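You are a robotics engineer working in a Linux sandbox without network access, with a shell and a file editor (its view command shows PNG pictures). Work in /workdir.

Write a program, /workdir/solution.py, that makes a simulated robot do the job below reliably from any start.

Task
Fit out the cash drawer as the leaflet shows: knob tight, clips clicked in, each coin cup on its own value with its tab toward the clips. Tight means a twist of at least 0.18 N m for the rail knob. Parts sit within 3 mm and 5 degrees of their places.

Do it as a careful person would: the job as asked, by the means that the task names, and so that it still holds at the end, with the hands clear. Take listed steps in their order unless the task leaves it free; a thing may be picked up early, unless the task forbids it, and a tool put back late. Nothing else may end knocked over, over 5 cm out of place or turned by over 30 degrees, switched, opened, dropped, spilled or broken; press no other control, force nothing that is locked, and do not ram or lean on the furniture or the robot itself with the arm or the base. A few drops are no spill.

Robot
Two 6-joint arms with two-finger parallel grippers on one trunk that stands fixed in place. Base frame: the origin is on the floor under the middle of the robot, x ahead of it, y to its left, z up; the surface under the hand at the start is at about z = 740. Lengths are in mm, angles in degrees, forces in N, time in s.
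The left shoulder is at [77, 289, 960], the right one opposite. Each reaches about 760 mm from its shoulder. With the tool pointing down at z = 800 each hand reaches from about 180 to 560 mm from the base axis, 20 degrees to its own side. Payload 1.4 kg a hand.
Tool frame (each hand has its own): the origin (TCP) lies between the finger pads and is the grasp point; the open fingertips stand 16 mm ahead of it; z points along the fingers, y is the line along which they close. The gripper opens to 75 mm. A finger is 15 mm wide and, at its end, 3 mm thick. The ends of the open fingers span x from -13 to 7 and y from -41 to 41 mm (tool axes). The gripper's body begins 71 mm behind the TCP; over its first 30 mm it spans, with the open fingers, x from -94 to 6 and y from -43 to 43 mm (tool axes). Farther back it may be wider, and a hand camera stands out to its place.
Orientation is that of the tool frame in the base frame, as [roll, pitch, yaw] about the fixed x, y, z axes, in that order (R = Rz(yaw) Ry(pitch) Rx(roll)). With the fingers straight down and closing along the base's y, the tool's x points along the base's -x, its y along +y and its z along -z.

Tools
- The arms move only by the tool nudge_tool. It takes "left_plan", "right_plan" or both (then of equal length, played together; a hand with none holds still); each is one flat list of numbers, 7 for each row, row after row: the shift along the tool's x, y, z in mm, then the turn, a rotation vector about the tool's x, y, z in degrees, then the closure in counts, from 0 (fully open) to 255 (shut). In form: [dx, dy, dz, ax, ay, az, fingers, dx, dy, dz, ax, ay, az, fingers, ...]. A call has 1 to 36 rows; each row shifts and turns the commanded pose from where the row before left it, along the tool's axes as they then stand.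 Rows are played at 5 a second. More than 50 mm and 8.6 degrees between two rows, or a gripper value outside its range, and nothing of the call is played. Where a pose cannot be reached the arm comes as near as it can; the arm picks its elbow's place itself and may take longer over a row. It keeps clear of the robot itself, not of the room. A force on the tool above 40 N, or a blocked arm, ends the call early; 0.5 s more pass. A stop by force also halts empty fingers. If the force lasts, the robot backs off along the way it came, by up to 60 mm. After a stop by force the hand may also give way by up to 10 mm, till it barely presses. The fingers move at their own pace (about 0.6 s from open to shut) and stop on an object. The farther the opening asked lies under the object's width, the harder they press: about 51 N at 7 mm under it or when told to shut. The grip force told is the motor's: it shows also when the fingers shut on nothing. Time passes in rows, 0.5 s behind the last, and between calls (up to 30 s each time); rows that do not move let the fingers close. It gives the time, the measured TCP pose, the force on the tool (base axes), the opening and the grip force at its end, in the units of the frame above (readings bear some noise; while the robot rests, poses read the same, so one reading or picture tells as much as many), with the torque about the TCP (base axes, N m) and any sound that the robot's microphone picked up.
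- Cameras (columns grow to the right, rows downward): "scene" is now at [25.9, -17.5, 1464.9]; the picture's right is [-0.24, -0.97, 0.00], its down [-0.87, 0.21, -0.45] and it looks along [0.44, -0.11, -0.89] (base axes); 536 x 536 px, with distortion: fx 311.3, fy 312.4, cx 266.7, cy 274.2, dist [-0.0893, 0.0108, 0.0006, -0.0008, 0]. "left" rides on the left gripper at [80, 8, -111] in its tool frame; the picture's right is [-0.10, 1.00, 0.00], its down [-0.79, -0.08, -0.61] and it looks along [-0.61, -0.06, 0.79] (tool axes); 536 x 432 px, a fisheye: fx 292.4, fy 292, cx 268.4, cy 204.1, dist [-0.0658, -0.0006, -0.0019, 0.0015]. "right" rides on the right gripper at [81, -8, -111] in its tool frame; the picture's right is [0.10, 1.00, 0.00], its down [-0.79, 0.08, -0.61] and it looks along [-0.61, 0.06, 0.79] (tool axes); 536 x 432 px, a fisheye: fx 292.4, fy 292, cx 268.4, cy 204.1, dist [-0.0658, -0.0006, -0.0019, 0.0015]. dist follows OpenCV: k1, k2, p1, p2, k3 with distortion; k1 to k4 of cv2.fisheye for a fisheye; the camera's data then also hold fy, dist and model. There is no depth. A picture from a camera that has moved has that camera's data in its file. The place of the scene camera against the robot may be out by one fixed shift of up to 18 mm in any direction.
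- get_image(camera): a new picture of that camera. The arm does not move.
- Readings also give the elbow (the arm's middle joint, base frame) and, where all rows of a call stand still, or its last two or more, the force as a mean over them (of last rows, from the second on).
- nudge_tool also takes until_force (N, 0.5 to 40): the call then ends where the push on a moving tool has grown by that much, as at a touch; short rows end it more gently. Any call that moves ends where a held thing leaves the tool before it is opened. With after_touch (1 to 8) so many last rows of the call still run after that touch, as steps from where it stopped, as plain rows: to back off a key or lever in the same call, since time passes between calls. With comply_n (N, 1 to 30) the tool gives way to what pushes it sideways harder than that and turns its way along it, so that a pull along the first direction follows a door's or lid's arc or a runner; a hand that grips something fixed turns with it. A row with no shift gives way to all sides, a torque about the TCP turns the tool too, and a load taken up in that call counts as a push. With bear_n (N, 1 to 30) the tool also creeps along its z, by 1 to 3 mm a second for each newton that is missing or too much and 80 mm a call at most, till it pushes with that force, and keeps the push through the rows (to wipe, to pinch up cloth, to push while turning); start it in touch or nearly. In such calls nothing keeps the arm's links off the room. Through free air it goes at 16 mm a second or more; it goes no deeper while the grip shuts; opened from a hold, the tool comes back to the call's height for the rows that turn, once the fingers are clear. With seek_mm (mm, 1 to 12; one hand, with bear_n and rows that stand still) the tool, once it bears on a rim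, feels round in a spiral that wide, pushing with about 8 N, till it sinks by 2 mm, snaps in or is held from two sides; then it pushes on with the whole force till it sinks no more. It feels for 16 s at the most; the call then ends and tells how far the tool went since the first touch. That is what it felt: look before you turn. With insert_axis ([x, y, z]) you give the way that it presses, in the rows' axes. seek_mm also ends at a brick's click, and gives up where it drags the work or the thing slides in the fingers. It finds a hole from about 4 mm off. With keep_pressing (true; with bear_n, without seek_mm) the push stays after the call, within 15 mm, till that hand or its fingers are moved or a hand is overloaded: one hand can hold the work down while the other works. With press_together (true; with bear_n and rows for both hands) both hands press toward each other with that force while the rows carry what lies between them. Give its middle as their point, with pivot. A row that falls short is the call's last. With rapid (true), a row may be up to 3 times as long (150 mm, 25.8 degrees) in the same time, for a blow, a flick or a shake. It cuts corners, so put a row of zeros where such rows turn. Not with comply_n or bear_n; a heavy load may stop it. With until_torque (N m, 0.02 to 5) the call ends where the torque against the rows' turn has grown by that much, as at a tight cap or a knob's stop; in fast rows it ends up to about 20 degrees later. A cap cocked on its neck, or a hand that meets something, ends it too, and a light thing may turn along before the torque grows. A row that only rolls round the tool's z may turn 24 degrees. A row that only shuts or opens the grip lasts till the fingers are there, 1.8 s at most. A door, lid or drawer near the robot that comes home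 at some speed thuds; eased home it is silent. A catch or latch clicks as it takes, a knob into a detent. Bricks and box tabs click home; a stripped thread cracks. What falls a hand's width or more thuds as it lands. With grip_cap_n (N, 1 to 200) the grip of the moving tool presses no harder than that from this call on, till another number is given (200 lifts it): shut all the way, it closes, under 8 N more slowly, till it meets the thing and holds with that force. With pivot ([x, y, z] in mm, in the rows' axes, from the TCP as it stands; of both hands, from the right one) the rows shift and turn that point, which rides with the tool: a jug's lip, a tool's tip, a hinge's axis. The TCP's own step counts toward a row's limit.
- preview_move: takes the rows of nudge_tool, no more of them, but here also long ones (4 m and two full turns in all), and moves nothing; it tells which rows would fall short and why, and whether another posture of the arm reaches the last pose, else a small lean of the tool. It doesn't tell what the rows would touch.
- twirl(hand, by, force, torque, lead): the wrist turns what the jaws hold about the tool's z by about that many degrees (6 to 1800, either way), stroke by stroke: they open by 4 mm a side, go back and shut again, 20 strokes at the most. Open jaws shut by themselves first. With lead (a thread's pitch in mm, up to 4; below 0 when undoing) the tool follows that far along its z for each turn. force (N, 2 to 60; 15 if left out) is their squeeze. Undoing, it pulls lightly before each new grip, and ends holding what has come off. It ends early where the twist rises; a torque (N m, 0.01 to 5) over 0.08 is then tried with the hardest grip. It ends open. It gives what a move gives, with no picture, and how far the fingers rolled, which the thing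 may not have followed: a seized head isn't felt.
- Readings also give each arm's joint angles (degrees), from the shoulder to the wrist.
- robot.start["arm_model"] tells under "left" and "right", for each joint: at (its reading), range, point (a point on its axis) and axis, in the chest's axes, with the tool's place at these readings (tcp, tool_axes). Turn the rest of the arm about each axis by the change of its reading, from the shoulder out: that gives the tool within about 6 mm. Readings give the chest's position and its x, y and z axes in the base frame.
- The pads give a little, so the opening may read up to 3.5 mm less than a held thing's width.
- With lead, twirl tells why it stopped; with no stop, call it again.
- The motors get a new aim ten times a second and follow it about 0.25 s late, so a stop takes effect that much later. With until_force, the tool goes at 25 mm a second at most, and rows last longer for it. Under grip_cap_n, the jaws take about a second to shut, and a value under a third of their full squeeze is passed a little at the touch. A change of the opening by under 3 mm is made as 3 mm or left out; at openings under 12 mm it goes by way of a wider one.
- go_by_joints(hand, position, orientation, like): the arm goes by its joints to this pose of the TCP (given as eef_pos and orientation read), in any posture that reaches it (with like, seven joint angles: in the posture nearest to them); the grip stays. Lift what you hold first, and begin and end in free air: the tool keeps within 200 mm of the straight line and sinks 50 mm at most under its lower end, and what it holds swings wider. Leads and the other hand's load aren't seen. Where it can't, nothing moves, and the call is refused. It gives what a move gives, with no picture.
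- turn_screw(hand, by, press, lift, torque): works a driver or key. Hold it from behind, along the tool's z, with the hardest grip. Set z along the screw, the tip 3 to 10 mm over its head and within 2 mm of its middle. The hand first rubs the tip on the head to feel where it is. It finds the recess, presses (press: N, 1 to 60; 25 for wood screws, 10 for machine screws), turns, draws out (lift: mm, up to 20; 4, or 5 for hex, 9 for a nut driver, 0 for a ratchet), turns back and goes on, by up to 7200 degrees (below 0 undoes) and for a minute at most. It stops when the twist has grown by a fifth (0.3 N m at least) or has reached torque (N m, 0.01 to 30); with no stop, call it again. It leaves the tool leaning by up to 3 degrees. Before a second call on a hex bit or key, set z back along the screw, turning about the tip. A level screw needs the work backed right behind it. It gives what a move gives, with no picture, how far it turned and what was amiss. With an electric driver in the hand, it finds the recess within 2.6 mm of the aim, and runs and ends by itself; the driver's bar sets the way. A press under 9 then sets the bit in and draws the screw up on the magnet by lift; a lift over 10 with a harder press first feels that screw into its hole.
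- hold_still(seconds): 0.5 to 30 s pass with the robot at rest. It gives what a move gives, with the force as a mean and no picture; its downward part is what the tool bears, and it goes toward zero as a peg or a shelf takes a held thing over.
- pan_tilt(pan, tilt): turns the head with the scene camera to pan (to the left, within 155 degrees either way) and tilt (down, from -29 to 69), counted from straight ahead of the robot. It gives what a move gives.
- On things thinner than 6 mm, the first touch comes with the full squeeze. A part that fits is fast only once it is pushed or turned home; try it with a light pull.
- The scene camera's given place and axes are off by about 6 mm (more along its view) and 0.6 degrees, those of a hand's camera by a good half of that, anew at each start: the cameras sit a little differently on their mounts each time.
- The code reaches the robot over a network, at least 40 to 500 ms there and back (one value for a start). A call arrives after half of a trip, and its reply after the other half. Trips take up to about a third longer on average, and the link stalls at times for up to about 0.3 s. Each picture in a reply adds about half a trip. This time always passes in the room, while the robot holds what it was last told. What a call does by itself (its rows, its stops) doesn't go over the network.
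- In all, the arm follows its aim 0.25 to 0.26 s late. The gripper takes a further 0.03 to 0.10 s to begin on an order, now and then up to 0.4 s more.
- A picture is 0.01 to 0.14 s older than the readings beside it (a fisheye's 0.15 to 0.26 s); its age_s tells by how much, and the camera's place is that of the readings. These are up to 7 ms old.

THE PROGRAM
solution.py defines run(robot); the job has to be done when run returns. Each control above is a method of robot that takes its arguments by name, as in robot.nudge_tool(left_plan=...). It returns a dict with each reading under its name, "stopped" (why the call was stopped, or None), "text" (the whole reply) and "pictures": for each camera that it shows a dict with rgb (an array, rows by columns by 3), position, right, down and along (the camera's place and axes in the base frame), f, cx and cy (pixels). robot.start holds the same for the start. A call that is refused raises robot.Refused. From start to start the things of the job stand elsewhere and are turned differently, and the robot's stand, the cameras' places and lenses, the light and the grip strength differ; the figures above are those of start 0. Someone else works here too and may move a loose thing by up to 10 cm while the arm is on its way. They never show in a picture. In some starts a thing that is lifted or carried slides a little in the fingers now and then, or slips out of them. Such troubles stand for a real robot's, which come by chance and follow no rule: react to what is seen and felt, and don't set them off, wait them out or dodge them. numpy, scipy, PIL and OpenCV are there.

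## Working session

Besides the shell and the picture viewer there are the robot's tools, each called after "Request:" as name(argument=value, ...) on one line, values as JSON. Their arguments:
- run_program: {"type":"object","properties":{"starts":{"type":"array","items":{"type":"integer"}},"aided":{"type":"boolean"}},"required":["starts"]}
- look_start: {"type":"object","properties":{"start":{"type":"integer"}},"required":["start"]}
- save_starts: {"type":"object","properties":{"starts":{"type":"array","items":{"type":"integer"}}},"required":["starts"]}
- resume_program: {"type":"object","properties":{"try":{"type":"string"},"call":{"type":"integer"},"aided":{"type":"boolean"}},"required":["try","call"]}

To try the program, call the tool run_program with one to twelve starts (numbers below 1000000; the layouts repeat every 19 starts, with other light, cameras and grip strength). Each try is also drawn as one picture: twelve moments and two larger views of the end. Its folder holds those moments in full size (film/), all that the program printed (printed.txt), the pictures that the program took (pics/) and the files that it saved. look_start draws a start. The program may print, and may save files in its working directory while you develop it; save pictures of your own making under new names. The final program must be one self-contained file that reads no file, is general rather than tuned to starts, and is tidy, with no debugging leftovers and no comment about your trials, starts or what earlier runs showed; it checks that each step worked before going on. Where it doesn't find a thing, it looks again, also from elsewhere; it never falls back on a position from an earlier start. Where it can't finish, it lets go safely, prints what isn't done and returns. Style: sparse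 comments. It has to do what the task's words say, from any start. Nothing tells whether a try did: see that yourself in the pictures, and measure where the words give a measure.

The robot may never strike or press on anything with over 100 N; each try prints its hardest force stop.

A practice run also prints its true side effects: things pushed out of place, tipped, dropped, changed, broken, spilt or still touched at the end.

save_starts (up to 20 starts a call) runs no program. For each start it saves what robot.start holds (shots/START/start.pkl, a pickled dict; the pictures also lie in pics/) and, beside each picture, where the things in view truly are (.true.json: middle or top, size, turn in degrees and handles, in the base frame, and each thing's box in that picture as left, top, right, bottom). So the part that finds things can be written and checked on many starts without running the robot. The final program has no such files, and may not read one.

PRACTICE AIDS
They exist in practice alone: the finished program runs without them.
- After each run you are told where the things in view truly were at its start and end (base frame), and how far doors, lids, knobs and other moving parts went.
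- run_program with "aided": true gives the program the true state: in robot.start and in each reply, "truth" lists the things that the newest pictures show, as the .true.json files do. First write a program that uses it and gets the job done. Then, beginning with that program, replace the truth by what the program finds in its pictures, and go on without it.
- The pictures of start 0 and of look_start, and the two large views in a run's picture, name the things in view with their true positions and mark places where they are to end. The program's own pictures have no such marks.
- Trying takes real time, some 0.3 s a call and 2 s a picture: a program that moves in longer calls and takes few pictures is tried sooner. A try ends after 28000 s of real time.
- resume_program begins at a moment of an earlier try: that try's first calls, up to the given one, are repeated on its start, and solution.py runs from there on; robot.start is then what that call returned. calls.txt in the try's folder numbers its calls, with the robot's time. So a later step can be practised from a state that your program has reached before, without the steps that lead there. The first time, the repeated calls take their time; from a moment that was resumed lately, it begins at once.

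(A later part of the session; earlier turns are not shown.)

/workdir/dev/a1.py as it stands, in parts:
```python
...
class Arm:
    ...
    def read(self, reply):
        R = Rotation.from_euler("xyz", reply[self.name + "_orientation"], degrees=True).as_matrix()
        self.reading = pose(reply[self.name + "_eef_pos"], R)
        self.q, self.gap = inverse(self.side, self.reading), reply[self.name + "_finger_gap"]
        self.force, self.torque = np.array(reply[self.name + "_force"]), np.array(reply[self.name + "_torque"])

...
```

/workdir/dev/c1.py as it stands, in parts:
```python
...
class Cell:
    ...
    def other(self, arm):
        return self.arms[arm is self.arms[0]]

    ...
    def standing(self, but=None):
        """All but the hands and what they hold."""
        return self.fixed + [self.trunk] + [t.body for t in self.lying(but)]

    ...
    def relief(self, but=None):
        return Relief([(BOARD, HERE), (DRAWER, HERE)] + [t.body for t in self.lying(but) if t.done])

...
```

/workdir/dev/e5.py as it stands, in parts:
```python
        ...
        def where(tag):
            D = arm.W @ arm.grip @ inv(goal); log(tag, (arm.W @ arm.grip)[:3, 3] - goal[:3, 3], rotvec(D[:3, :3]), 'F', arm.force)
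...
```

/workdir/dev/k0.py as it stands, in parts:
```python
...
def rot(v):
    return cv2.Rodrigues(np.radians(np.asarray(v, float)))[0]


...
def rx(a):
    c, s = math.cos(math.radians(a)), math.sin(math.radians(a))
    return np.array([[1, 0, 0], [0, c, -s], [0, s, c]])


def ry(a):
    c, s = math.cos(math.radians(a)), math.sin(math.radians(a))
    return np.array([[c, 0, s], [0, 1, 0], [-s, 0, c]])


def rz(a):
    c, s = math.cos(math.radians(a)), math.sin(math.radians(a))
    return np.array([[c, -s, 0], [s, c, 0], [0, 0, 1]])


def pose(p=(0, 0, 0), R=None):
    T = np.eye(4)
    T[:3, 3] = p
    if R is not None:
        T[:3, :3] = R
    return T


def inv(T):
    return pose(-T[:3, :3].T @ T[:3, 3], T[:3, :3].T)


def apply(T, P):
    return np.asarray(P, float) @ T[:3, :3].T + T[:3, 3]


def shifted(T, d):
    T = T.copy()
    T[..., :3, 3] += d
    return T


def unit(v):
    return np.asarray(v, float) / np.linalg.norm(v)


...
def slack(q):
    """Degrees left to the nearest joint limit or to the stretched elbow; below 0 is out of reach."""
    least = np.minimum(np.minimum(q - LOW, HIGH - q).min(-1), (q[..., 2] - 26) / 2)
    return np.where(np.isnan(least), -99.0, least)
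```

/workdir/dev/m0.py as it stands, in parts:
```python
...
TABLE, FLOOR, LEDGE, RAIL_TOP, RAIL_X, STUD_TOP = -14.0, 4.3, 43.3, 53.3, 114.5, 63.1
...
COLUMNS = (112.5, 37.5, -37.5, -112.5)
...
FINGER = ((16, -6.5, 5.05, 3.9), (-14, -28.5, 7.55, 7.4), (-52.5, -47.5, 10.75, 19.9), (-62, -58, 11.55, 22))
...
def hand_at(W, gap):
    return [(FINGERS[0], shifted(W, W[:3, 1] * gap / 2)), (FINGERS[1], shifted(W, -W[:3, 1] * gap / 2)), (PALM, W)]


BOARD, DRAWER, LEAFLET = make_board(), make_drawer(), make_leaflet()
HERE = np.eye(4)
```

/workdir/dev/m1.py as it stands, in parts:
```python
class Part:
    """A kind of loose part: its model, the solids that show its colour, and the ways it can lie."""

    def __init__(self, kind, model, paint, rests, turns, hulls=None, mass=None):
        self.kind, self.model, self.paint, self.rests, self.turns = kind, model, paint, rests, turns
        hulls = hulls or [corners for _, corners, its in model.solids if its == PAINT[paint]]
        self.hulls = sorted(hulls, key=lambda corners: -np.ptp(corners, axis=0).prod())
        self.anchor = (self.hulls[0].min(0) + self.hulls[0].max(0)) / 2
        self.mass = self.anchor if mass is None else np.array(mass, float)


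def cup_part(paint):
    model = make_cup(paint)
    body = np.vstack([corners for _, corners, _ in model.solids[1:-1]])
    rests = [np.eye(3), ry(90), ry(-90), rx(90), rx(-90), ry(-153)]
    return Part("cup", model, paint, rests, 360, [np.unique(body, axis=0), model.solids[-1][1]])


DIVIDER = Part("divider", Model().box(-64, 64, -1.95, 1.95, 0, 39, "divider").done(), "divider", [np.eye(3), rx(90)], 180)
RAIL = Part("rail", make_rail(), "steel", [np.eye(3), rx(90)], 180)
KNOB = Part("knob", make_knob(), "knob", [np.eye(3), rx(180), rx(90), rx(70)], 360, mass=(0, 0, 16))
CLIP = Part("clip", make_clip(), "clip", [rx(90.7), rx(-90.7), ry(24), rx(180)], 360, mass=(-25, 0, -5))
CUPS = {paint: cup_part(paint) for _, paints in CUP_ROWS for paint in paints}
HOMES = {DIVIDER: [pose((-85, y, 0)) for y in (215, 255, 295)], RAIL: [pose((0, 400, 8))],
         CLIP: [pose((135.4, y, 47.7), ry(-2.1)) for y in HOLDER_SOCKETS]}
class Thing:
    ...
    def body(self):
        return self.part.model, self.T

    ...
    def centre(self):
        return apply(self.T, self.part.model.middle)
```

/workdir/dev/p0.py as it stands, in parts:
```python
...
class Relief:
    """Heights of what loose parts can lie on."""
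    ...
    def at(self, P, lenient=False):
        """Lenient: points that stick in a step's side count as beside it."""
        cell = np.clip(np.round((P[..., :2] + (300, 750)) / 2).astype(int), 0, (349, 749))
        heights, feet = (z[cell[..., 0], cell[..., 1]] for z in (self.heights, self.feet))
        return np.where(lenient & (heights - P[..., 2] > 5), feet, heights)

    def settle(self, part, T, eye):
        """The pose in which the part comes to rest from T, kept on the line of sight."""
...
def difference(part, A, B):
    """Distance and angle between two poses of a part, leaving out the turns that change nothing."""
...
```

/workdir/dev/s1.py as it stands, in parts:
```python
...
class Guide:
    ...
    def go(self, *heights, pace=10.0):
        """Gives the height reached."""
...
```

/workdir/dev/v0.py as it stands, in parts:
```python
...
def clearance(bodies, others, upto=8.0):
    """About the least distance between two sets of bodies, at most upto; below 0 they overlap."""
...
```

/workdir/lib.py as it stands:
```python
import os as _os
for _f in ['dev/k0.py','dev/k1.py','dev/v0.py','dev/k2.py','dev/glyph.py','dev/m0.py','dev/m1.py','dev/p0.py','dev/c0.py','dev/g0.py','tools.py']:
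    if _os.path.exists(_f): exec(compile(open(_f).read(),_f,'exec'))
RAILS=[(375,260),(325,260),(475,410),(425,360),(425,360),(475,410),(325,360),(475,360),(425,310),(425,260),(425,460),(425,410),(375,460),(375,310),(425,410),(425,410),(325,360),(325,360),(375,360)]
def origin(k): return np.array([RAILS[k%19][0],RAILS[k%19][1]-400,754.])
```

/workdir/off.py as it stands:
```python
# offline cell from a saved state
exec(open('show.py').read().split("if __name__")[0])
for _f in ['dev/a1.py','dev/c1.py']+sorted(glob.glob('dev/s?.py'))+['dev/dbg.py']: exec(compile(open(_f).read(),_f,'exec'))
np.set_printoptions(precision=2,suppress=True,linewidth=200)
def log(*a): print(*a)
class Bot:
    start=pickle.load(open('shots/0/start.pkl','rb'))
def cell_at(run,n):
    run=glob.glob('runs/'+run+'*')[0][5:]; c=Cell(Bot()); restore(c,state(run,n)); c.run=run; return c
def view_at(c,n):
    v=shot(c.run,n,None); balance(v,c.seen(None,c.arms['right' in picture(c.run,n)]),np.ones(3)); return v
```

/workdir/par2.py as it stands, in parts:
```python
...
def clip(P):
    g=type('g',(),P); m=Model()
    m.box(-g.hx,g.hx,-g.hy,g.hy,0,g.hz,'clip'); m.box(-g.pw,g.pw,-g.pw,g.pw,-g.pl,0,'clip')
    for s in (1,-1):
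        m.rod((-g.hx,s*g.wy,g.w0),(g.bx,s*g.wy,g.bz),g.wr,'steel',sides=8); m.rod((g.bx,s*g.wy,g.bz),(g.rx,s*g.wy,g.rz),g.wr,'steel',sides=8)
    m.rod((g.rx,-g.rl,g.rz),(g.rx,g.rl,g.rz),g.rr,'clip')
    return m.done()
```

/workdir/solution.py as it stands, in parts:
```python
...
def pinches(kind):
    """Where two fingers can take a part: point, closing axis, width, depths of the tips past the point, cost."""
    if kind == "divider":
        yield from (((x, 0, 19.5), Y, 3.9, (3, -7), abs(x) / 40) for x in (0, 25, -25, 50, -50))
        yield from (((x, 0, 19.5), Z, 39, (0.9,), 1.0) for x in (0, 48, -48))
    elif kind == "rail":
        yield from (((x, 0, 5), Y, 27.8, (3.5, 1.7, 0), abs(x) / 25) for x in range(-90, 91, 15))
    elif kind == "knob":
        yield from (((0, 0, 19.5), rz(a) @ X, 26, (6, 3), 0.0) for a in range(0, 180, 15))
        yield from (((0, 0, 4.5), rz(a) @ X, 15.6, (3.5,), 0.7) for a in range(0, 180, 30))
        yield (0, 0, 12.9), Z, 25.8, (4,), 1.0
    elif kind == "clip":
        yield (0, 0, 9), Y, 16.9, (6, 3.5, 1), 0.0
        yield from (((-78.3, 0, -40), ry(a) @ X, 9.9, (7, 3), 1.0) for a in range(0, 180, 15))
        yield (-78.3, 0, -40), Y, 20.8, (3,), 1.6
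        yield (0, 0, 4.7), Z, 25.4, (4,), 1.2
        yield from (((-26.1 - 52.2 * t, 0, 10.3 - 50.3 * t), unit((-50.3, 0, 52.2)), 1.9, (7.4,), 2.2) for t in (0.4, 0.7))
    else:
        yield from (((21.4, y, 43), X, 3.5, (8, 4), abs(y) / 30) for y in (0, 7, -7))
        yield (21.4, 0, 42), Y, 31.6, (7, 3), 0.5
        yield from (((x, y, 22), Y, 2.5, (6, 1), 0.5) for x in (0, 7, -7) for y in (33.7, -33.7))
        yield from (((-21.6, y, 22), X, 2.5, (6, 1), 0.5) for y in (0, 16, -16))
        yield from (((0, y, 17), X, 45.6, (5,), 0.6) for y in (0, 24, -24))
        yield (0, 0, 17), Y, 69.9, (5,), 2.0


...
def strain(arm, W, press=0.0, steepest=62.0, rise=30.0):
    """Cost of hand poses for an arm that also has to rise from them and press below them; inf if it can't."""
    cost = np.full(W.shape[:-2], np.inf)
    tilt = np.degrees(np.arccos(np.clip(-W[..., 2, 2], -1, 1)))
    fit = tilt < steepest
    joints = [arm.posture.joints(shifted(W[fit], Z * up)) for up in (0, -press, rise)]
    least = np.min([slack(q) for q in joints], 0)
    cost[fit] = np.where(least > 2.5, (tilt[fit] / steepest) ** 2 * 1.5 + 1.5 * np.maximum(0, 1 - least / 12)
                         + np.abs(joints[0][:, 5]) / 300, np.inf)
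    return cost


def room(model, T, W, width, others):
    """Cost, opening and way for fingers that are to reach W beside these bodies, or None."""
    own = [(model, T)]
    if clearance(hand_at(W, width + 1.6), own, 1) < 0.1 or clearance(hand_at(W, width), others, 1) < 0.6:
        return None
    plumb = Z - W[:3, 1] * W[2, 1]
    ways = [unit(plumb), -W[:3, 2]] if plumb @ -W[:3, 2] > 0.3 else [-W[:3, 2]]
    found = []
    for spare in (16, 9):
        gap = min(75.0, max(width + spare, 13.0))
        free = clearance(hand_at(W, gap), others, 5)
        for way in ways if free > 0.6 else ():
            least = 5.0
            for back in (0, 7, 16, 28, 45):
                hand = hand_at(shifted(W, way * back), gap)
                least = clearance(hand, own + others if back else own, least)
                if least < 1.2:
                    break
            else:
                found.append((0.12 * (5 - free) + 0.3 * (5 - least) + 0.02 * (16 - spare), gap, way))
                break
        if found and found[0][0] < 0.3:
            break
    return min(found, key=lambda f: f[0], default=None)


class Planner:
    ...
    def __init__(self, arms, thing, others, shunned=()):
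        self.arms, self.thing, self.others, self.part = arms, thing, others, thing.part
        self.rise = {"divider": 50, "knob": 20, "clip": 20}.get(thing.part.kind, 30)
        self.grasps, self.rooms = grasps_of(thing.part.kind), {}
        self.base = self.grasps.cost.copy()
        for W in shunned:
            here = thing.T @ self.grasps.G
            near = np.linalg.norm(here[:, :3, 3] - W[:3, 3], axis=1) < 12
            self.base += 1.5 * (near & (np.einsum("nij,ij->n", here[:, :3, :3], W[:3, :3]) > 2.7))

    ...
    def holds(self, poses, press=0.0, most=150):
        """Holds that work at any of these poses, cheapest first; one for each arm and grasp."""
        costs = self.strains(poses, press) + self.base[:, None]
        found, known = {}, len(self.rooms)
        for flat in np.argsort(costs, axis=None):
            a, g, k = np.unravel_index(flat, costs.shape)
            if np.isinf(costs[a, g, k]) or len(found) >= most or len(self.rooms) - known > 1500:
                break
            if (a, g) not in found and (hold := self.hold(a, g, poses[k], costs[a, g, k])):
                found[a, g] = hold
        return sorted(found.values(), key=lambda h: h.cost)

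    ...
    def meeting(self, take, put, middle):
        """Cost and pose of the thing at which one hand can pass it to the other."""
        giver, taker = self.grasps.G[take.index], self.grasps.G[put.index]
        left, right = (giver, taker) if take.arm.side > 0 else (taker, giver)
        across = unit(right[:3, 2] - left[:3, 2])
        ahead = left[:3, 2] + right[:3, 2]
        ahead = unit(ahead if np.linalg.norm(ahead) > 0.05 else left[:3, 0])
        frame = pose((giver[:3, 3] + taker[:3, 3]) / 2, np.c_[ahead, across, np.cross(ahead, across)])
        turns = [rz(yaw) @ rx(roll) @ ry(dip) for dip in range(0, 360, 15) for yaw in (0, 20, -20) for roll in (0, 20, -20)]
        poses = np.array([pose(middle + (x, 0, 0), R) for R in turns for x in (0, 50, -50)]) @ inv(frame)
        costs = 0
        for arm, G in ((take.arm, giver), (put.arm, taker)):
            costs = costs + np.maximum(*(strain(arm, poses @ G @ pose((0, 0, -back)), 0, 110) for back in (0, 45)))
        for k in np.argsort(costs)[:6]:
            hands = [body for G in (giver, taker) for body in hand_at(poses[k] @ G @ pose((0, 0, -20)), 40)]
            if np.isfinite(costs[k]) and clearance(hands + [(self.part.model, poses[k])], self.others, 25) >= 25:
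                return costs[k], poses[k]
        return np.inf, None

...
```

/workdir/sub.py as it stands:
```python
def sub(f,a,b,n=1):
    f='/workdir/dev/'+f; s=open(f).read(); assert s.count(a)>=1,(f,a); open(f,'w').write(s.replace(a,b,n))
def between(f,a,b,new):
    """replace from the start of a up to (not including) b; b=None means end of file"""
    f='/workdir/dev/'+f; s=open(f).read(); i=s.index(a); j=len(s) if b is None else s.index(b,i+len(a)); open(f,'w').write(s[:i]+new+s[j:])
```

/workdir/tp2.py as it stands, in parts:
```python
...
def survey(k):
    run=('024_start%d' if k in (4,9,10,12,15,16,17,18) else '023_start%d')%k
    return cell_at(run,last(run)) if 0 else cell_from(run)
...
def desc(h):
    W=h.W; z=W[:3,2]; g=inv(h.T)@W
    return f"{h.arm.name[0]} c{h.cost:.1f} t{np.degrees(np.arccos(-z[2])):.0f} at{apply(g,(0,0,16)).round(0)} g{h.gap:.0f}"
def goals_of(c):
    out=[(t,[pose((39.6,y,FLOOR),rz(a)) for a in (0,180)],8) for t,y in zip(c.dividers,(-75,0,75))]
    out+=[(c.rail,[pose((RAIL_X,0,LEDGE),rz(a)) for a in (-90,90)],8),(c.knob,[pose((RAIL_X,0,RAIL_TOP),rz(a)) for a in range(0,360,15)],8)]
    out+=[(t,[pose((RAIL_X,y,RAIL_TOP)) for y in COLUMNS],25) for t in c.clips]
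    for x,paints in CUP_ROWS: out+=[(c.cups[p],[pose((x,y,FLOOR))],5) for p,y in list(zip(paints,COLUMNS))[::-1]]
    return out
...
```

```bash
cd /workdir; cp dev/g0.py dev/g0_old.txt; cat > dev/g0.py <<'EOF'


def pinches(kind):
    """Where two fingers can take a part: point, closing axis, width, depths of the tips past the point, cost."""
    if kind == "divider":
        yield from (((x, 0, 19.5), Y, 3.9, (3, -7), abs(x) / 40) for x in (0, 25, -25, 50, -50))
        yield from (((x, 0, 19.5), Z, 39, (0.9,), 1.0) for x in (0, 48, -48))
    elif kind == "rail":
        yield from (((x, 0, 5), Y, 27.8, (3.5, 1.7, 0), abs(x) / 25) for x in range(-90, 91, 15))
        yield from (((x, 0, 5), rx(a) @ Y, 28.8, (2, 0.5), 2 + abs(a) / 5 + abs(x) / 25) for x in (0, 15, -15) for a in (5, -5, 9, -9))
    elif kind == "knob":
        yield from (((0, 0, 19.5), rz(a) @ X, 26, (6, 3), 0.0) for a in range(0, 180, 15))
        yield from (((0, 0, 4.5), rz(a) @ X, 15.6, (3.5,), 0.7) for a in range(0, 180, 30))
        yield (0, 0, 12.9), Z, 25.8, (4,), 1.0
    elif kind == "clip":
        yield (0, 0, 9), Y, 16.9, (6, 3.5, 1), 0.0
        yield from (((-78.3, 0, -40), ry(a) @ X, 9.9, (6, 2.5, -1), 1.0) for a in range(0, 180, 15))
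        yield (-78.3, 0, -40), Y, 20.8, (3, 0.5), 1.6
        yield (0, 0, 4.7), Z, 25.4, (4, 0.5), 1.2
        yield from (((0, 0, z), X, 21.2, (4, 0.5), 1.7) for z in (2, 18))
        yield from (((-26.1 - 52.2 * t, 0, 10.3 - 50.3 * t), unit((-50.3, 0, 52.2)), 1.9, (7.4,), 2.4) for t in (0.3, 0.55, 0.75))
    else:
        yield from (((21.4, y, 43), X, 3.5, (8, 4), abs(y) / 30) for y in (0, 7, -7))
        yield (21.4, 0, 42), Y, 31.6, (7, 3), 0.5
        yield from (((x, y, 22), Y, 2.5, (6, 1), 0.5) for x in (0, 7, -7) for y in (33.7, -33.7))
        yield from (((-21.6, y, 22), X, 2.5, (6, 1), 0.5) for y in (0, 16, -16))
        yield from (((0, y, 17), X, 45.6, (5,), 0.6) for y in (0, 24, -24))
        yield (0, 0, 17), Y, 69.9, (5,), 2.0


@functools.cache
def grasps_of(kind):
    """Poses of the hand in a part's frame, with their widths and costs, and whether they sit askew."""
    rows = []
    for point, axis, width, depths, cost in pinches(kind):
        first = unit(np.cross(axis, Y if abs(axis[1]) < 0.9 else X))
        skews = [rot(14 * s * e) for s in (1, -1) for e in (first, np.cross(axis, first)) if kind in ("clip", "knob") or width < 4]
        for askew, S in enumerate([np.eye(3)] + skews):
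            for angle in np.arange(0, 360, 15 if askew else 7.5):
                z = S @ rot(axis * angle) @ first
                for y in (S @ axis, -S @ axis):
                    R = np.c_[np.cross(y, z), y, z]
                    rows += [(pose(point + z * (depth - 16), R), width, cost + 0.3 * k + bool(askew), bool(askew))
                             for k, depth in enumerate(depths)]
    return [np.array(column) for column in zip(*rows)]


class Hold:
    """One grasp G at one pose T of the part, with the opening and the way by which the fingers come and go."""

    def __init__(self, arm, index, G, width, T, cost, gap=None, way=Z):
        self.arm, self.index, self.G, self.width, self.T, self.W = arm, index, G, width, T, T @ G
        self.cost, self.gap, self.way = cost, gap or min(75.0, width + 16), way


def strain(arm, W, press=0.0, steepest=62.0, rise=30.0):
    """Cost of hand poses for an arm that also has to rise from them and press below them; inf if it can't."""
    cost = np.full(W.shape[:-2], np.inf)
    tilt = np.degrees(np.arccos(np.clip(-W[..., 2, 2], -1, 1)))
    fit = tilt < steepest
    joints = [arm.posture.joints(shifted(W[fit], Z * up)) for up in (0, -press, rise)]
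    least = np.min([slack(q) for q in joints], 0)
    cost[fit] = np.where(least > 2.5, (tilt[fit] / steepest) ** 2 * 1.5 + 1.5 * np.maximum(0, 1 - least / 12)
                         + np.abs(joints[0][:, 5]) / 300, np.inf)
    return cost


def room(model, T, W, width, others):
    """Cost, opening and way for fingers that are to reach W beside these bodies, or None."""
    own = [(model, T)]
    if clearance(hand_at(W, width + 1.6), own, 1) < 0.1 or clearance(hand_at(W, width), others, 1) < 0.6:
        return None
    plumb = Z - W[:3, 1] * W[2, 1]
    ways = [unit(plumb), -W[:3, 2]] if plumb @ -W[:3, 2] > 0.3 else [-W[:3, 2]]
    found = []
    for spare in (16, 9):
        gap = min(75.0, max(width + spare, 13.0))
        free = clearance(hand_at(W, gap), others, 5)
        for way in ways if free > 0.6 else ():
            least = 5.0
            for back in (0, 7, 16, 28, 45):
                hand = hand_at(shifted(W, way * back), gap)
                least = clearance(hand, own + others if back else own, least)
                if least < 1.2:
                    break
            else:
                found.append((0.12 * (5 - free) + 0.3 * (5 - least) + 0.02 * (16 - spare), gap, way))
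                break
        if found and found[0][0] < 0.3:
            break
    return min(found, key=lambda f: f[0], default=None)


def apart(part, take, put):
    """How near the fingers of two hands come while one takes the part from the other; below 0 they collide."""
    least = 30.0
    for first, second in ((0, 0), (0, 15), (15, 0), (0, 40), (40, 0)):
        one = hand_at(take.G @ pose((0, 0, -first)), take.width + 12 * (second == 0))
        two = hand_at(put.G @ pose((0, 0, -second)), put.width + 16 * (first == 0))
        least = clearance(one, two, least)
        if least < 5 or clearance(one[2:], two[2:], 20) < 20 or clearance(one[:2] + two[:2], [(part.model, HERE)], 1) < -1:
            return -1.0
    return least


class Leg:
    """A thing's way from one hold to the next: to its goal or only to a stop, by one hand or passed on at a meeting."""

    def __init__(self, take, put, final, meeting=None):
        self.take, self.put, self.final, self.meeting = take, put, final, meeting


class Planner:
    """Finds how a thing gets from where it is to one of some goal poses, each with a fee."""

    def __init__(self, cell, thing, goals, fees=0.0, shunned=()):
        self.cell, self.arms, self.thing, self.part = cell, cell.arms, thing, thing.part
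        self.goals, self.fees, self.others, self.rooms = goals, fees, cell.standing(thing), {}
        self.rise, self.press = {"divider": (50, 8), "knob": (20, 8), "clip": (20, 22)}.get(self.part.kind, (30, 6))
        self.relief = Relief([body for body in self.others if body[0].radius < 200 or body[0] in (BOARD, DRAWER)])
        self.G, self.width, self.base, self.askew = grasps_of(self.part.kind)
        here = thing.T @ self.G
        for W in shunned:
            near = np.linalg.norm(here[:, :3, 3] - W[:3, 3], axis=1) < 12
            self.base = self.base + 1.5 * (near & (np.einsum("nij,ij->n", here[:, :3, :3], W[:3, :3]) > 2.7))

    def strains(self, poses, among, press=0.0):
        """By arm, grasp and pose; inf also where the fingers plainly stick in the ground."""
        W = np.array(poses)[None] @ self.G[among][:, None]
        costs = np.array([strain(arm, W, press, rise=self.rise) for arm in self.arms])
        g, k = np.nonzero(np.isfinite(costs).any(0))
        tips = np.array([(x, s, z) for z, x0, x1, _ in FINGER[:3] for x in (x0, x1) for s in (1, -1)])
        tips = tips * np.stack([1 + 0 * g, self.width[among][g] / 2 + 7, 1 + 0 * g], -1)[:, None]
        P = np.einsum("nij,nkj->nki", W[g, k, :3, :3], tips) + W[g, k, None, :3, 3]
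        stuck = (self.relief.at(P, True) > P[..., 2]).any(1)
        costs[:, g[stuck], k[stuck]] = np.inf
        return costs

    def hold(self, a, index, T, cost):
        G, width, key = self.G[index], self.width[index], (index, T.tobytes())
        if key not in self.rooms:
            self.rooms[key] = room(self.part.model, T, T @ G, width + 4 * self.askew[index], self.others)
        if self.rooms[key]:
            extra, gap, way = self.rooms[key]
            return Hold(self.arms[a], index, G, width, T, cost + extra, gap, way)

    def holds(self, poses, among, press=0.0, fees=0.0, most=120):
        """Holds that work at any of these poses, cheapest first; one for each arm and grasp."""
        costs = self.strains(poses, among, press) + self.base[among, None] + fees
        found, known = {}, len(self.rooms)
        for flat in np.argsort(costs, axis=None):
            a, g, k = np.unravel_index(flat, costs.shape)
            if np.isinf(costs[a, g, k]) or len(found) >= most or len(self.rooms) - known > 1500:
                break
            if (a, g) not in found and (hold := self.hold(a, among[g], poses[k], costs[a, g, k])):
                found[a, g] = hold
        return sorted(found.values(), key=lambda h: h.cost)

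    def carry(self):
        """The best leg by which one hand takes the thing straight to a goal."""
        among = np.flatnonzero(~self.askew)
        first = self.strains([self.thing.T], among) + self.base[among, None]
        usable = np.isfinite(first).any((0, 2))
        among, first = among[usable], first[:, usable]
        last = self.strains(self.goals, among, self.press) + self.fees
        total, best, known = first + last, (np.inf, None), len(self.rooms)
        for flat in np.argsort(total, axis=None)[:20000]:
            a, g, k = np.unravel_index(flat, total.shape)
            if total[a, g, k] >= best[0] - 0.1 or len(self.rooms) - known > (250 if best[1] else 1500):
                break
            take = self.hold(a, among[g], self.thing.T, first[a, g, 0])
            put = take and self.hold(a, among[g], self.goals[k], last[a, g, k])
            if put and take.cost + put.cost < best[0]:
                best = take.cost + put.cost, Leg(take, put, True)
        return best[1]

    def meeting(self, take, put):
        """Cost and pose of the thing at which one hand can pass it to the other."""
        left, right = (take.G, put.G)[::take.arm.side]
        across = unit(right[:3, 2] - left[:3, 2])
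        ahead = left[:3, 2] + right[:3, 2]
        ahead = unit(ahead if np.linalg.norm(ahead) > 0.05 else left[:3, 0])
        frame = pose((left[:3, 3] + right[:3, 3]) / 2, np.c_[ahead, across, np.cross(ahead, across)])
        turns = [rz(yaw) @ rx(roll) @ ry(dip) for dip in range(0, 360, 15) for yaw in (0, 20, -20) for roll in (0, 20, -20)]
        poses = self.cell.trunk[1] @ np.array([pose((x, 0, 900), R) for R in turns for x in (330, 380, 430)]) @ inv(frame)
        costs = sum(np.maximum(*(strain(hold.arm, poses @ hold.G @ pose((0, 0, -back)), 0, 100, 0) for back in (0, 50)))
                    for hold in (take, put))
        for k in np.argsort(costs)[:6]:
            hands = [body for hold in (take, put) for body in hand_at(poses[k] @ hold.G @ pose((0, 0, -20)), 40)]
            if np.isfinite(costs[k]) and clearance(hands + [(self.part.model, poses[k])], self.others, 15) >= 15:
                return costs[k], poses[k]
        return np.inf, None

    def pass_on(self, takes, puts):
        """The best leg that takes the thing with one hand and puts it with the other."""
        pairs = []
        for take in takes:
            for put in puts:
                angle = math.degrees(math.acos(np.clip(take.G[:3, 2] @ put.G[:3, 2], -1, 1)))
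                span = np.linalg.norm(apply(take.G, 12 * Z) - apply(put.G, 12 * Z))
                if take.arm is not put.arm and angle > 50 and span > 15:
                    pairs.append((take.cost + put.cost + ((angle - 100) / 60) ** 2 + 20 / span, take, put))
        best, met = (np.inf, None), 0
        for hope, take, put in sorted(pairs, key=lambda p: p[0])[:1200]:
            if hope >= best[0] - 1.5 or met > (20 if best[1] else 100):
                break
            if (tips := apart(self.part, take, put)) > 0:
                met += 1
                cost, M = self.meeting(take, put)
                if (cost := hope + cost + 0.05 * (30 - tips)) < best[0]:
                    best = cost, Leg(take, put, True, M)
        return best[1]

    def stops(self):
        """Poses in which the thing can be set down on a free part of the mat, with a fee for each."""
        rests = {"clip": self.part.rests[:3], "divider": [rx(90)], "rail": [np.eye(3)]}.get(self.part.kind, self.part.rests[:1])
        rests = [self.relief.settle(self.part, pose((0, -250, 20), R), np.array((0, -250, 1e4))) for R in rests] if 0 else rests
        poses, fees = [], []
        for fee, rest in [(0, R) for R in rests] + [(2, R) for R in self.part.rests[len(rests):3]]:
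            for yaw in range(0, 360, 20):
                P = (self.part.model.points - self.part.model.middle) @ (rz(yaw) @ rest).T
                T = pose(-rz(yaw) @ rest @ self.part.model.middle - Z * P[:, 2].min(), rz(yaw) @ rest)
                P = P[::max(1, len(P) // 60), :2]
                places = np.array([(x, s * y, 0.0) for x in range(-125, 126, 25) for y in range(190, 391, 25) for s in (1, -1)])
                around = [places[:, None, :2] + P + d for d in ((14, 14), (14, -14), (-14, 14), (-14, -14), (0, 0))]
                free = np.all([(self.relief.at(Q) == 0).all(1) for Q in around], 0)
                poses += [shifted(T, p) for p in places[free]]
                fees += [fee] * int(free.sum())
        return poses, np.array(fees)

    def by_way_of(self, takes, onward):
        """The first leg of the best way that sets the thing down, to be taken up anew by one of the onward holds."""
        stops, fees = self.stops()
        if not (stops and takes and onward):
            return None
        legs = []
        for holds in (takes, onward):
            arms = [self.arms.index(h.arm) for h in holds]
            costs = self.strains(stops, np.array([h.index for h in holds]), 3)[arms, np.arange(len(holds))]
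            legs.append((holds, arms, costs, costs + np.array([h.cost for h in holds])[:, None]))
        hope, best, known = legs[0][3].min(0) + legs[1][3].min(0) + fees, (np.inf, None), len(self.rooms)
        for k in np.argsort(hope):
            if hope[k] >= best[0] - 0.2 or len(self.rooms) - known > (200 if best[1] else 1200):
                break
            pairs = []
            for holds, arms, costs, totals in legs:
                order = [i for i in np.argsort(totals[:, k])[:12] if np.isfinite(totals[i, k])]
                tried = ((holds[i], self.hold(arms[i], holds[i].index, stops[k], costs[i, k])) for i in order)
                pairs.append(next((pair for pair in tried if pair[1]), None))
            if all(pairs) and (cost := sum(h.cost for pair in pairs for h in pair) + fees[k]) < best[0]:
                best = cost, Leg(*pairs[0], False)
        return best[1]

    def givers(self, puts):
        """Holds from which the other hand is likely to get the thing for one of these."""
        found = []
        for arm in self.arms:
            for put in [put for put in puts if put.arm is not arm][:1]:
                span = np.linalg.norm((self.G @ (0, 0, 12, 1))[:, :3] - apply(put.G, 12 * Z), axis=1)
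                across = np.abs(self.G[:, :3, 2] @ put.G[:3, 1]) > 0.99
                for index in np.flatnonzero((span > 60) & across & ~self.askew)[::3]:
                    found.append(Hold(arm, index, self.G[index], self.width[index], HERE, self.base[index] + put.cost + 2.5))
        return found

    def plan(self, arm=None):
        """The next leg, or None; arm is the one that holds the thing, if any does."""
        if arm:
            self.G, self.width = np.concatenate([self.G, [inv(arm.grip)]]), np.r_[self.width, arm.width]
            self.base, self.askew = np.r_[self.base, 0], np.r_[self.askew, True]
            takes = [Hold(arm, len(self.G) - 1, self.G[-1], arm.width, self.thing.T, 0.0)]
            puts = self.holds(self.goals, np.array([takes[0].index]), self.press, self.fees)
            direct = next((Leg(takes[0], put, True) for put in puts if put.arm is arm), None)
        else:
            direct = self.carry()
        if direct:
            return direct
        takes = takes if arm else self.holds([self.thing.T], np.arange(len(self.G)))
        puts = self.holds(self.goals, np.flatnonzero(~self.askew), self.press, self.fees, 60)
        passed = self.pass_on(takes, puts) if self.part.kind != "cup" else None
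        return passed or self.by_way_of(takes[:40], puts + self.givers(puts))
EOF
python - <<'EOF'
from sub import *
sub('g0.py','''        rests = [self.relief.settle(self.part, pose((0, -250, 20), R), np.array((0, -250, 1e4))) for R in rests] if 0 else rests
''','')
EOF
cat > tp3.py <<'EOF'
__name__='x'
exec(open('tp2.py').read())
def show(leg):
    if not leg: return 'NONE !!!!!!'
    s=desc(leg.take)+(' ASKEW' if leg.take.index>=0 and P.askew[leg.take.index] else '')+' -> '+desc(leg.put)
    return s+(' PASS' if leg.meeting is not None else '')+(' y%.0f'%leg.put.T[1,3] if leg.final else ' STOP %s up%s'%(leg.put.T[:2,3].round(0),leg.put.T[2,:3].round(1)))
for k in map(int,sys.argv[1:]):
    c=survey(k); print('== layout',k,inv(c.trunk[1])[:2,3].round(0)); jobs=goals_of(c)
    jobs[5:9]=sorted(jobs[5:9],key=lambda j:(any(difference(CLIP,j[0].T,h)[0]<3 for h in HOMES[CLIP]),j[0].T[1,3]))
    if k==4: c.cups['red'].T=c.cups['red'].T@pose((0,0,30),rx(180)); c.cups['red'].T[2,3]=0
    for t,goals,press in jobs:
        fees=0
        if t.part is CLIP:
            goals=[g for g in goals if not any(u.done and abs(u.T[1,3]-g[1,3])<5 for u in c.clips)]; fees=np.array([g[1,3]/50+2.25 for g in goals])
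        for n in range(3):
            t0=time.time(); P=Planner(c,t,goals,fees); leg=P.plan()
            if n or not leg or not leg.final or leg.meeting is not None or t.part is RAIL and k in (2,5,7): print('  ',t.name,t.centre.round(0),'%.1fs'%(time.time()-t0),show(leg))
            if not leg: t.T=goals[-1]; break
            t.T=leg.put.T
            if leg.final: break
        t.done=True
EOF
(python tp3.py 0 1 2 3 4 5 6 7 8 > /tmp/a.txt 2>&1 &  python tp3.py 9 10 11 12 13 14 15 16 17 18 > /tmp/b.txt 2>&1; wait); sleep 3; cat /tmp/a.txt /tmp/b.txt
```

```text
== layout 0 [ 372. -139.]
   clip [104. 450.  -4.] 2.2s l c4.2 t56 at[-56.   7. -19.] g13 -> r c0.3 t0 at[0. 0. 3.] g33 PASS y-112
Traceback (most recent call last):
  File "/workdir/tp3.py", line 16, in <module>
    t0=time.time(); P=Planner(c,t,goals,fees); leg=P.plan()
                                                   ~~~~~~^^
  File "dev/g0.py", line 279, in plan
    return passed or self.by_way_of(takes[:40], puts + self.givers(puts))
                     ~~~~~~~~~~~~~~^^^^^^^^^^^^^^^^^^^^^^^^^^^^^^^^^^^^^^
  File "dev/g0.py", line 232, in by_way_of
    stops, fees = self.stops()
                  ~~~~~~~~~~^^
  File "dev/g0.py", line 225, in stops
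    free = np.all([(self.relief.at(Q) == 0).all(1) for Q in around], 0)
                    ~~~~~~~~~~~~~~^^^
  File "dev/p0.py", line 110, in at
    return np.where(lenient & (heights - P[..., 2] > 5), feet, heights)
                                         ~^^^^^^^^
IndexError: index 2 is out of bounds for axis 2 with size 2
== layout 9 [ 417. -149.]
Traceback (most recent call last):
  File "/workdir/tp3.py", line 16, in <module>
    t0=time.time(); P=Planner(c,t,goals,fees); leg=P.plan()
                                                   ~~~~~~^^
  File "dev/g0.py", line 279, in plan
    return passed or self.by_way_of(takes[:40], puts + self.givers(puts))
                     ~~~~~~~~~~~~~~^^^^^^^^^^^^^^^^^^^^^^^^^^^^^^^^^^^^^^
  File "dev/g0.py", line 232, in by_way_of
    stops, fees = self.stops()
                  ~~~~~~~~~~^^
  File "dev/g0.py", line 225, in stops
    free = np.all([(self.relief.at(Q) == 0).all(1) for Q in around], 0)
                    ~~~~~~~~~~~~~~^^^
  File "dev/p0.py", line 110, in at
    return np.where(lenient & (heights - P[..., 2] > 5), feet, heights)
                                         ~^^^^^^^^
IndexError: index 2 is out of bounds for axis 2 with size 2
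```

```bash
cd /workdir; python - <<'EOF'
from sub import *
between('g0.py','''    def stops(self):''','''    def by_way_of''','''    def stops(self):
        """Poses in which the thing can be set down on a free part of the mat, with a fee for each."""
        places = np.array([(x, s * y, 0.0) for x in range(-125, 126, 25) for y in range(190, 391, 25) for s in (1, -1)])
        poses, fees = [], []
        for rest, fee in self.part.stands:
            P = self.part.model.corners @ rest.T
            low, high = P.min(0), P.max(0)
            foot = np.stack(np.meshgrid(*(np.arange(low[k] - 13, high[k] + 17, 7) for k in (0, 1)), low[2]), -1).reshape(-1, 3)
            for yaw in range(0, 360, 20):
                T = pose(R=rz(yaw)) @ pose(-np.r_[(low + high)[:2] / 2, low[2]])
                free = (self.relief.at(places[:, None] + apply(T, foot)) == 0).all(1)
                poses += [shifted(T @ pose(R=rest), p) for p in places[free]]
                fees += [fee] * int(free.sum())
        return poses, np.array(fees)

''')
sub('m1.py','''    def __init__(self, kind, model, paint, rests, turns, hulls=None, mass=None):
        self.kind, self.model, self.paint, self.rests, self.turns = kind, model, paint, rests, turns
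''','''    def __init__(self, kind, model, paint, rests, fees, turns, hulls=None, mass=None):
        self.kind, self.model, self.paint, self.rests, self.turns = kind, model, paint, rests, turns
        self.stands = [(rest, fee) for rest, fee in zip(rests, fees) if fee is not None]
''')
sub('m1.py','''the solids that show its colour, and the ways it can lie."""''','''the solids that show its colour, the ways it can lie and a fee for laying it so."""''')
sub('m1.py','rests, 360, [np.unique','rests, (0, 3, 3), 360, [np.unique')
sub('m1.py','''"divider", [np.eye(3), rx(90)], 180)''','''"divider", [np.eye(3), rx(90)], (None, 0), 180)''')
sub('m1.py','''"steel", [np.eye(3), rx(90)], 180)''','''"steel", [np.eye(3), rx(90)], (0,), 180)''')
sub('m1.py','''rx(70)], 360,''','''rx(70)], (0, 3, 2), 360,''')
sub('m1.py','''rx(180)], 360,''','''rx(180)], (0, 0, 0), 360,''')
sub('m1.py','ry(24), rx(180)','ry(26), rx(180)')
EOF
grep -n "def between" -A12 sub.py; python - <<'EOF'
exec(open('off.py').read())
for a in (22,24,25,26,27,28):
    P=CLIP.model.corners@ry(a).T; print(a,P[P[:,0]<-50][:,2].min(),P[P[:,0]>-50][:,2].min())
EOF
```

```text
3:def between(f,a,b,new):
4-    """replace from the start of a up to (not including) b; b=None means end of file"""
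5-    f='/workdir/dev/'+f; s=open(f).read(); i=s.index(a); j=len(s) if b is None else s.index(b,i+len(a)); open(f,'w').write(s[:i]+new+s[j:])
22 -12.769818392524233 -9.234312814601473
24 -9.730038612447672 -9.281036380058438
25 -8.205471178788155 -9.300160865735592
26 -6.678404279119401 -9.31645243232036
27 -5.149303072812066 -9.329906117243745
28 -3.6186333389063328 -9.340517822382987
```

```bash
cd /workdir; sed -i 's/ry(26), rx(180)/ry(24.3), rx(180)/' dev/m1.py
(python tp3.py 0 1 2 3 4 5 6 7 8 > /tmp/a.txt 2>&1 &  python tp3.py 9 10 11 12 13 14 15 16 17 18 > /tmp/b.txt 2>&1; wait); sleep 3; cat /tmp/a.txt /tmp/b.txt
```

```text
== layout 0 [ 372. -139.]
   clip [104. 450.  -4.] 2.5s l c4.2 t56 at[-56.   7. -19.] g13 -> r c0.3 t0 at[0. 0. 3.] g33 PASS y-112
   grey cup [ -41. -482.    9.] 1.1s NONE !!!!!!
== layout 1 [ 319. -131.]
== layout 2 [471.   4.]
   rail [  0. 400.  13.] 1.7s l c1.2 t38 at[-13.   0.   2.] g44 -> r c4.3 t38 at[45.  0.  5.] g44 PASS y0
   clip [158. 176.   5.] 1.3s NONE !!!!!!
   purple cup [ 147. -228.   26.] 2.9s r c1.4 t14 at[19. -0. 35.] g24 ASKEW -> r c0.1 t14 at[19. -0. 35.] g24 STOP [  25. -215.] up[0. 0. 1.]
   purple cup [  25. -215.   26.] 0.0s r c0.0 t0 at[21. -0. 35.] g20 -> r c0.2 t0 at[21. -0. 35.] g20 y-112
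== layout 3 [419. -43.]
   clip [174. 184.   4.] 1.2s l c3.0 t30 at[-78.  -1. -40.] g26 -> r c0.9 t30 at[2. 0. 6.] g33 PASS y-112
== layout 4 [413. -29.]
   clip [182.  41.   1.] 0.9s NONE !!!!!!
   clip [125. 198.   9.] 1.4s l c2.9 t24 at[-78.  -1. -40.] g19 -> r c2.5 t22 at[2. 0. 3.] g26 PASS y-38
== layout 5 [463.  14.]
   rail [  0. 400.  13.] 1.3s NONE !!!!!!
   clip [182.  99.  -0.] 1.1s NONE !!!!!!
   red cup [ 183. -378.   21.] 2.0s r c2.0 t44 at[20.  0. 39.] g24 ASKEW -> r c2.1 t60 at[20.  0. 39.] g24 STOP [-125. -290.] up[0. 0. 1.]
   red cup [-125. -290.   26.] 0.1s r c0.6 t7 at[21.  1. 39.] g20 -> r c0.2 t7 at[21.  1. 39.] g20 y-38
== layout 6 [320. -25.]
   clip [136. 192.   8.] 3.4s l c1.1 t7 at[-79.   6. -41.] g26 -> r c0.3 t0 at[0. 0. 3.] g33 PASS y-112
   orange cup [ -25. -483.    9.] 3.0s r c2.1 t37 at[  8. -34.  21.] g18 -> r c2.2 t53 at[  8. -34.  21.] g18 STOP [-75. 340.] up[0. 0. 1.]
   orange cup [-75. 340.  26.] 0.0s l c0.0 t0 at[21. -0. 35.] g20 -> l c0.1 t0 at[21. -0. 35.] g20 y112
== layout 7 [475. -34.]
   rail [ -0. 400.  13.] 1.2s NONE !!!!!!
   clip [100. 344.  32.] 1.1s NONE !!!!!!
   yellow cup [ 138. -364.   25.] 1.7s r c0.4 t30 at[21. -4. 36.] g20 -> r c0.6 t30 at[21. -4. 36.] g20 STOP [  50. -265.] up[0. 0. 1.]
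   yellow cup [  50. -265.   26.] 0.0s r c0.4 t0 at[21. -0. 35.] g20 -> r c0.2 t0 at[21. -0. 35.] g20 y-38
== layout 8 [414. -97.]
   clip [177.  -5.   3.] 1.0s NONE !!!!!!
   clip [ 33. 205.   9.] 2.1s l c1.1 t1 at[-78.   6. -40.] g26 -> r c2.3 t15 at[2. 0. 3.] g26 PASS y-38
   purple cup [ 180. -414.   18.] 1.6s r c0.3 t27 at[21. -6. 37.] g20 -> r c0.8 t45 at[21. -6. 37.] g20 STOP [  50. -315.] up[0. 0. 1.]
   purple cup [  50. -315.   26.] 0.0s r c0.0 t0 at[21. -0. 35.] g20 -> r c0.3 t0 at[21. -0. 35.] g20 y-112
== layout 9 [ 417. -149.]
   clip [170.  31.   3.] 1.0s NONE !!!!!!
== layout 10 [428.  72.]
   clip [139. 179.   5.] 1.5s l c4.0 t44 at[-79.  -0. -40.] g19 -> r c3.3 t45 at[ 0.  3. 15.] g37 PASS y-112
   clip [-60. 186.  10.] 2.3s l c1.0 t1 at[-78.   6. -40.] g26 -> r c2.9 t38 at[4. 0. 4.] g26 PASS y-38
   clip [ 54. 235.  10.] 2.5s l c1.2 t9 at[-79.   6. -41.] g26 -> r c4.9 t53 at[5. 0. 5.] g26 PASS y38
   orange cup [ 133. -384.   25.] 2.6s r c0.1 t14 at[21. -2. 35.] g20 -> r c0.1 t15 at[21. -2. 35.] g20 STOP [-100. -215.] up[0. 0. 1.]
   orange cup [-100. -215.   26.] 0.0s l c0.3 t0 at[21. -0. 35.] g20 -> l c0.2 t0 at[21. -0. 35.] g20 y112
== layout 11 [429.  10.]
   clip [-24. 191.  10.] 2.6s l c1.1 t1 at[-78.   6. -40.] g26 -> r c0.7 t22 at[2. 0. 3.] g33 PASS y-112
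== layout 12 [379.  47.]
   knob [217. 147.  -2.] 1.9s l c0.6 t17 at[-0. -2. 18.] g42 -> l c1.6 t52 at[ 0. -2. 18.] g42 STOP [-125.  365.] up[0. 0. 1.]
   knob [-125.  365.   13.] 0.1s l c0.1 t15 at[ 1.  1. 14.] g42 -> l c0.1 t15 at[ 1.  1. 14.] g42 y0
== layout 13 [363. -89.]
== layout 14 [427.  20.]
   clip [176. 211.   4.] 1.3s NONE !!!!!!
== layout 15 [433.   6.]
   clip [ 97. 305.  10.] 2.0s l c3.0 t1 at[-42.   7.  -5.] g18 -> r c0.7 t22 at[2. 0. 3.] g33 PASS y-112
== layout 16 [335. -49.]
== layout 17 [317. -40.]
   clip [ 17. 244.   9.] 3.7s l c1.1 t1 at[-78.   6. -40.] g26 -> r c0.3 t0 at[0. 0. 3.] g33 PASS y-112
== layout 18 [372. -46.]
```

```bash
cd /workdir; cat > t1.py <<'EOF'
__name__='x'
exec(open('tp2.py').read())
from collections import Counter
def why(P,t,a,g):
    W=t.T@P.G[g]; w=P.width[g]+4*P.askew[g]
    if clearance(hand_at(W,w+1.6),[t.body],1)<0.1: return 'own'
    for b in P.others:
        h=hand_at(W,w)
        if clearance(h[:2],[b],1)<0.6: return 'fin%d'%[id(x[0]) for x in P.others].index(id(b[0]))
        if clearance(h[2:],[b],1)<0.6: return 'palm%d'%[id(x[0]) for x in P.others].index(id(b[0]))
    return 'ok' if P.hold(a,g,t.T,0) else 'open'
for k in map(int,sys.argv[1:]):
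    c=survey(k)
    for t,goals,press in goals_of(c)[:5]: t.T=goals[0]; t.done=True
    for t in c.clips:
        if t.centre[0]<150: continue
        P=Planner(c,t,[pose((RAIL_X,y,RAIL_TOP)) for y in COLUMNS]); al=np.arange(len(P.G))
        raw=np.array([strain(a,t.T@P.G,0,rise=20) for a in c.arms]); st=P.strains([t.T],al)[:,:,0]
        print(k,t.centre.round(0),'low',(apply(t.T,CLIP.model.points)[:,2]-P.relief.at(apply(t.T,CLIP.model.points))).min().round(1),np.isfinite(raw).sum(1),np.isfinite(st).sum(1),Counter((c.arms[a].name[0],int(P.width[g]),why(P,t,a,g)) for a,g in zip(*np.nonzero(np.isfinite(st)))).most_common(12))
        h=P.holds([t.T],al); print('    ',[desc(x) for x in h[:3]])
EOF
python t1.py 2 4 5 8 9 14
```

```text
2 [158. 176.   5.] low -0.6 [576  39] [289   2] [(('l', 9, 'own'), 183), (('l', 9, 'fin1'), 29), (('l', 9, 'palm0'), 29), (('l', 9, 'fin0'), 18), (('l', 25, 'fin0'), 10), (('l', 1, 'own'), 7), (('l', 9, 'open'), 5), (('l', 25, 'own'), 2), (('l', 1, 'fin0'), 2), (('l', 9, 'palm9'), 1), (('l', 25, 'palm0'), 1), (('l', 25, 'palm1'), 1)]
     []
4 [182.  41.   1.] low -4.5 [236 115] [69 45] [(('l', 9, 'own'), 61), (('r', 9, 'own'), 28), (('r', 9, 'palm0'), 6), (('r', 1, 'own'), 6), (('l', 9, 'palm0'), 5), (('r', 1, 'palm0'), 4), (('l', 21, 'own'), 3), (('r', 1, 'palm1'), 1)]
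     []
5 [182.  99.  -0.] low 0.5 [252  54] [96 10] [(('l', 9, 'own'), 62), (('l', 21, 'own'), 17), (('l', 21, 'fin0'), 13), (('r', 9, 'own'), 9), (('l', 21, 'palm9'), 2), (('l', 21, 'palm0'), 2), (('r', 9, 'palm0'), 1)]
     []
8 [177.  -5.   3.] low -1.4 [183 395] [160 320] [(('r', 9, 'own'), 215), (('l', 9, 'own'), 129), (('l', 9, 'palm0'), 30), (('r', 9, 'palm0'), 25), (('r', 1, 'own'), 21), (('r', 9, 'palm1'), 18), (('r', 25, 'fin1'), 10), (('r', 21, 'own'), 10), (('r', 1, 'palm0'), 7), (('r', 1, 'palm1'), 5), (('r', 1, 'palm7'), 4), (('r', 25, 'fin0'), 3)]
     []
9 [170.  31.   3.] low -0.1 [266 749] [ 5 72] [(('r', 21, 'own'), 36), (('r', 9, 'own'), 4), (('r', 25, 'palm1'), 4), (('r', 21, 'palm0'), 4), (('r', 1, 'fin1'), 4), (('r', 25, 'palm7'), 3), (('r', 21, 'palm4'), 3), (('r', 21, 'fin1'), 3), (('l', 1, 'own'), 2), (('l', 1, 'palm0'), 2), (('r', 21, 'palm8'), 2), (('r', 1, 'own'), 2)]
     []
14 [176. 211.   4.] low -1.4 [466  38] [204   0] [(('l', 9, 'own'), 182), (('l', 9, 'fin1'), 9), (('l', 21, 'own'), 6), (('l', 9, 'palm0'), 2), (('l', 9, 'ok'), 1), (('l', 9, 'palm4'), 1), (('l', 9, 'fin0'), 1), (('l', 25, 'fin0'), 1), (('l', 21, 'fin0'), 1)]
     ['l c3.4 t22 at[-79.  -1. -40.] g30']
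```

```bash
cd /workdir; cat show.py | head -60; grep -n "side" runs/015_start3/log.txt | head -5; ls runs/015_start3/film | head -20
```

```text
import sys,os
exec(open('lib.py').read())
src=open('dev/a1.py').read()+open('dev/c1.py').read()
def state(run,n): return pickle.load(open(f'runs/{run}/state/{n if os.path.exists(f"runs/{run}/state/{n}.pkl") else n-1}.pkl','rb'))
PARTS=[DIVIDER]*3+[RAIL,KNOB]+[CLIP]*4+list(CUPS.values())
def picture(run,n):
    calls=[int(l.split()[0]) for l in open(f'runs/{run}/calls.txt') if 'get_image' in l]
    files=sorted((f for f in glob.glob(f'runs/{run}/pics/*.png') if '/000_' not in f),key=lambda f:int(f.split('/')[-1].split('_')[0]))
    return files[calls.index(n)-len(calls)]
def shot(run,n,marks=True,s=2,crop=None,gamma=.7):
    f=picture(run,n); v=load(f); v.name='#%d....'%n; st=state(run,n); bodies=[]
    if 'scene' in f: v.T=st['scene_pose']@v.T; others=[]
    else:
        a,p,h=st['arms'][0 if 'left' in f else 1]; P=Posture(a['side'],HERE); vars(P).update(p); W=P.true(a['q']); v.T=W@a['mount']; others=[(make_hand(round(a['gap'])),W)]; v.W=W
    v.bodies=[(BOARD,HERE),(DRAWER,HERE)]+[(pt.model,t[0]) for pt,t in zip(PARTS,st['things']) if t[0] is not None]; v.others=others; v.st=st
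    if crop and v.fisheye: crop=(536-crop[2],432-crop[3],536-crop[0],432-crop[1])
    return v if marks is None else draw(v,v.bodies if marks else [],others,s,gamma,crop)
if __name__=='__main__':
    run=glob.glob('runs/'+sys.argv[1]+'*')[0][5:]; opts=dict(a.split('=') for a in sys.argv[2:] if '=' in a); ns=[int(a) for a in sys.argv[2:] if '=' not in a]
    crop=eval(opts.get('crop','None')); ims=[shot(run,n,int(m),float(opts.get('s',1.2)),crop,float(opts.get('g',.7))) for m in opts.get('m','1') for n in ns]
    cv2.imwrite('v/a.png',tile(ims,int(opts.get('c',2))))
13:52 #34 side <0.82 sup0.81 n97 col0.81 bl0.22 sh0.84 [ 34.6 -70.3  61.4] r[ 0.7  0.3 -0.2]> change [-1.1  0.4 -0.6] [ 0.2 -0.   0.2]
37:84 #54 side <1.00 sup0.84 n106 col0.94 bl0.10 sh0.86 [34.9  1.  61.9] r[ 0.3 -0.1 -0.1]> change [-0.4  0.5  0.2] [ 0.2 -0.2  0.1]
61:115 #75 side <0.97 sup0.88 n111 col0.86 bl0.13 sh0.85 [34.8 75.9 59.2] r[ 0.3  0.1 -0.5]> change [-0.2  0.4 -0.4] [0.3 0.1 0.1]
00_0s.png
01_11s.png
02_25s.png
03_47s.png
04_58s.png
05_68s.png
06_79s.png
07_90s.png
08_101s.png
09_123s.png
10_136s.png
11_151s.png
```

```bash
cd /workdir; grep -n "get_image" runs/015_start3/calls.txt | sed -n 1,14p | cut -c1-80; ls runs/015_start3/pics | head -30 | tr '\n' ' '; python -c "
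import cv2
a=cv2.imread('runs/015_start3/film/04_58s.png'); print(a.shape)"; python show.py 015_start3 34 54 m=0 s=1.5 g=0.5
```

```text
4:4 6.5 s get_image
7:7 9.9 s get_image
9:9 11.6 s get_image
11:11 14.7 s get_image
13:13 17.3 s get_image
15:15 21.6 s get_image
19:19 28.1 s get_image
21:21 29.7 s get_image
23:23 32.5 s get_image
26:26 39.0 s get_image
32:32 47.6 s get_image
34:34 52.5 s get_image
36:36 53.9 s get_image
44:44 63.6 s get_image
029_right.json 029_right.png 033_left.json 033_left.png 040_left.json 040_left.png 042_right.json 042_right.png 045_left.json 045_left.png 055_left.json 055_left.png 059_left.json 059_left.png 066_left.json 066_left.png 068_right.json 068_right.png 071_left.json 071_left.png 082_left.json 082_left.png 086_left.json 086_left.png 092_left.json 092_left.png 095_right.json 095_right.png 097_left.json 097_left.png (400, 640, 3)
```

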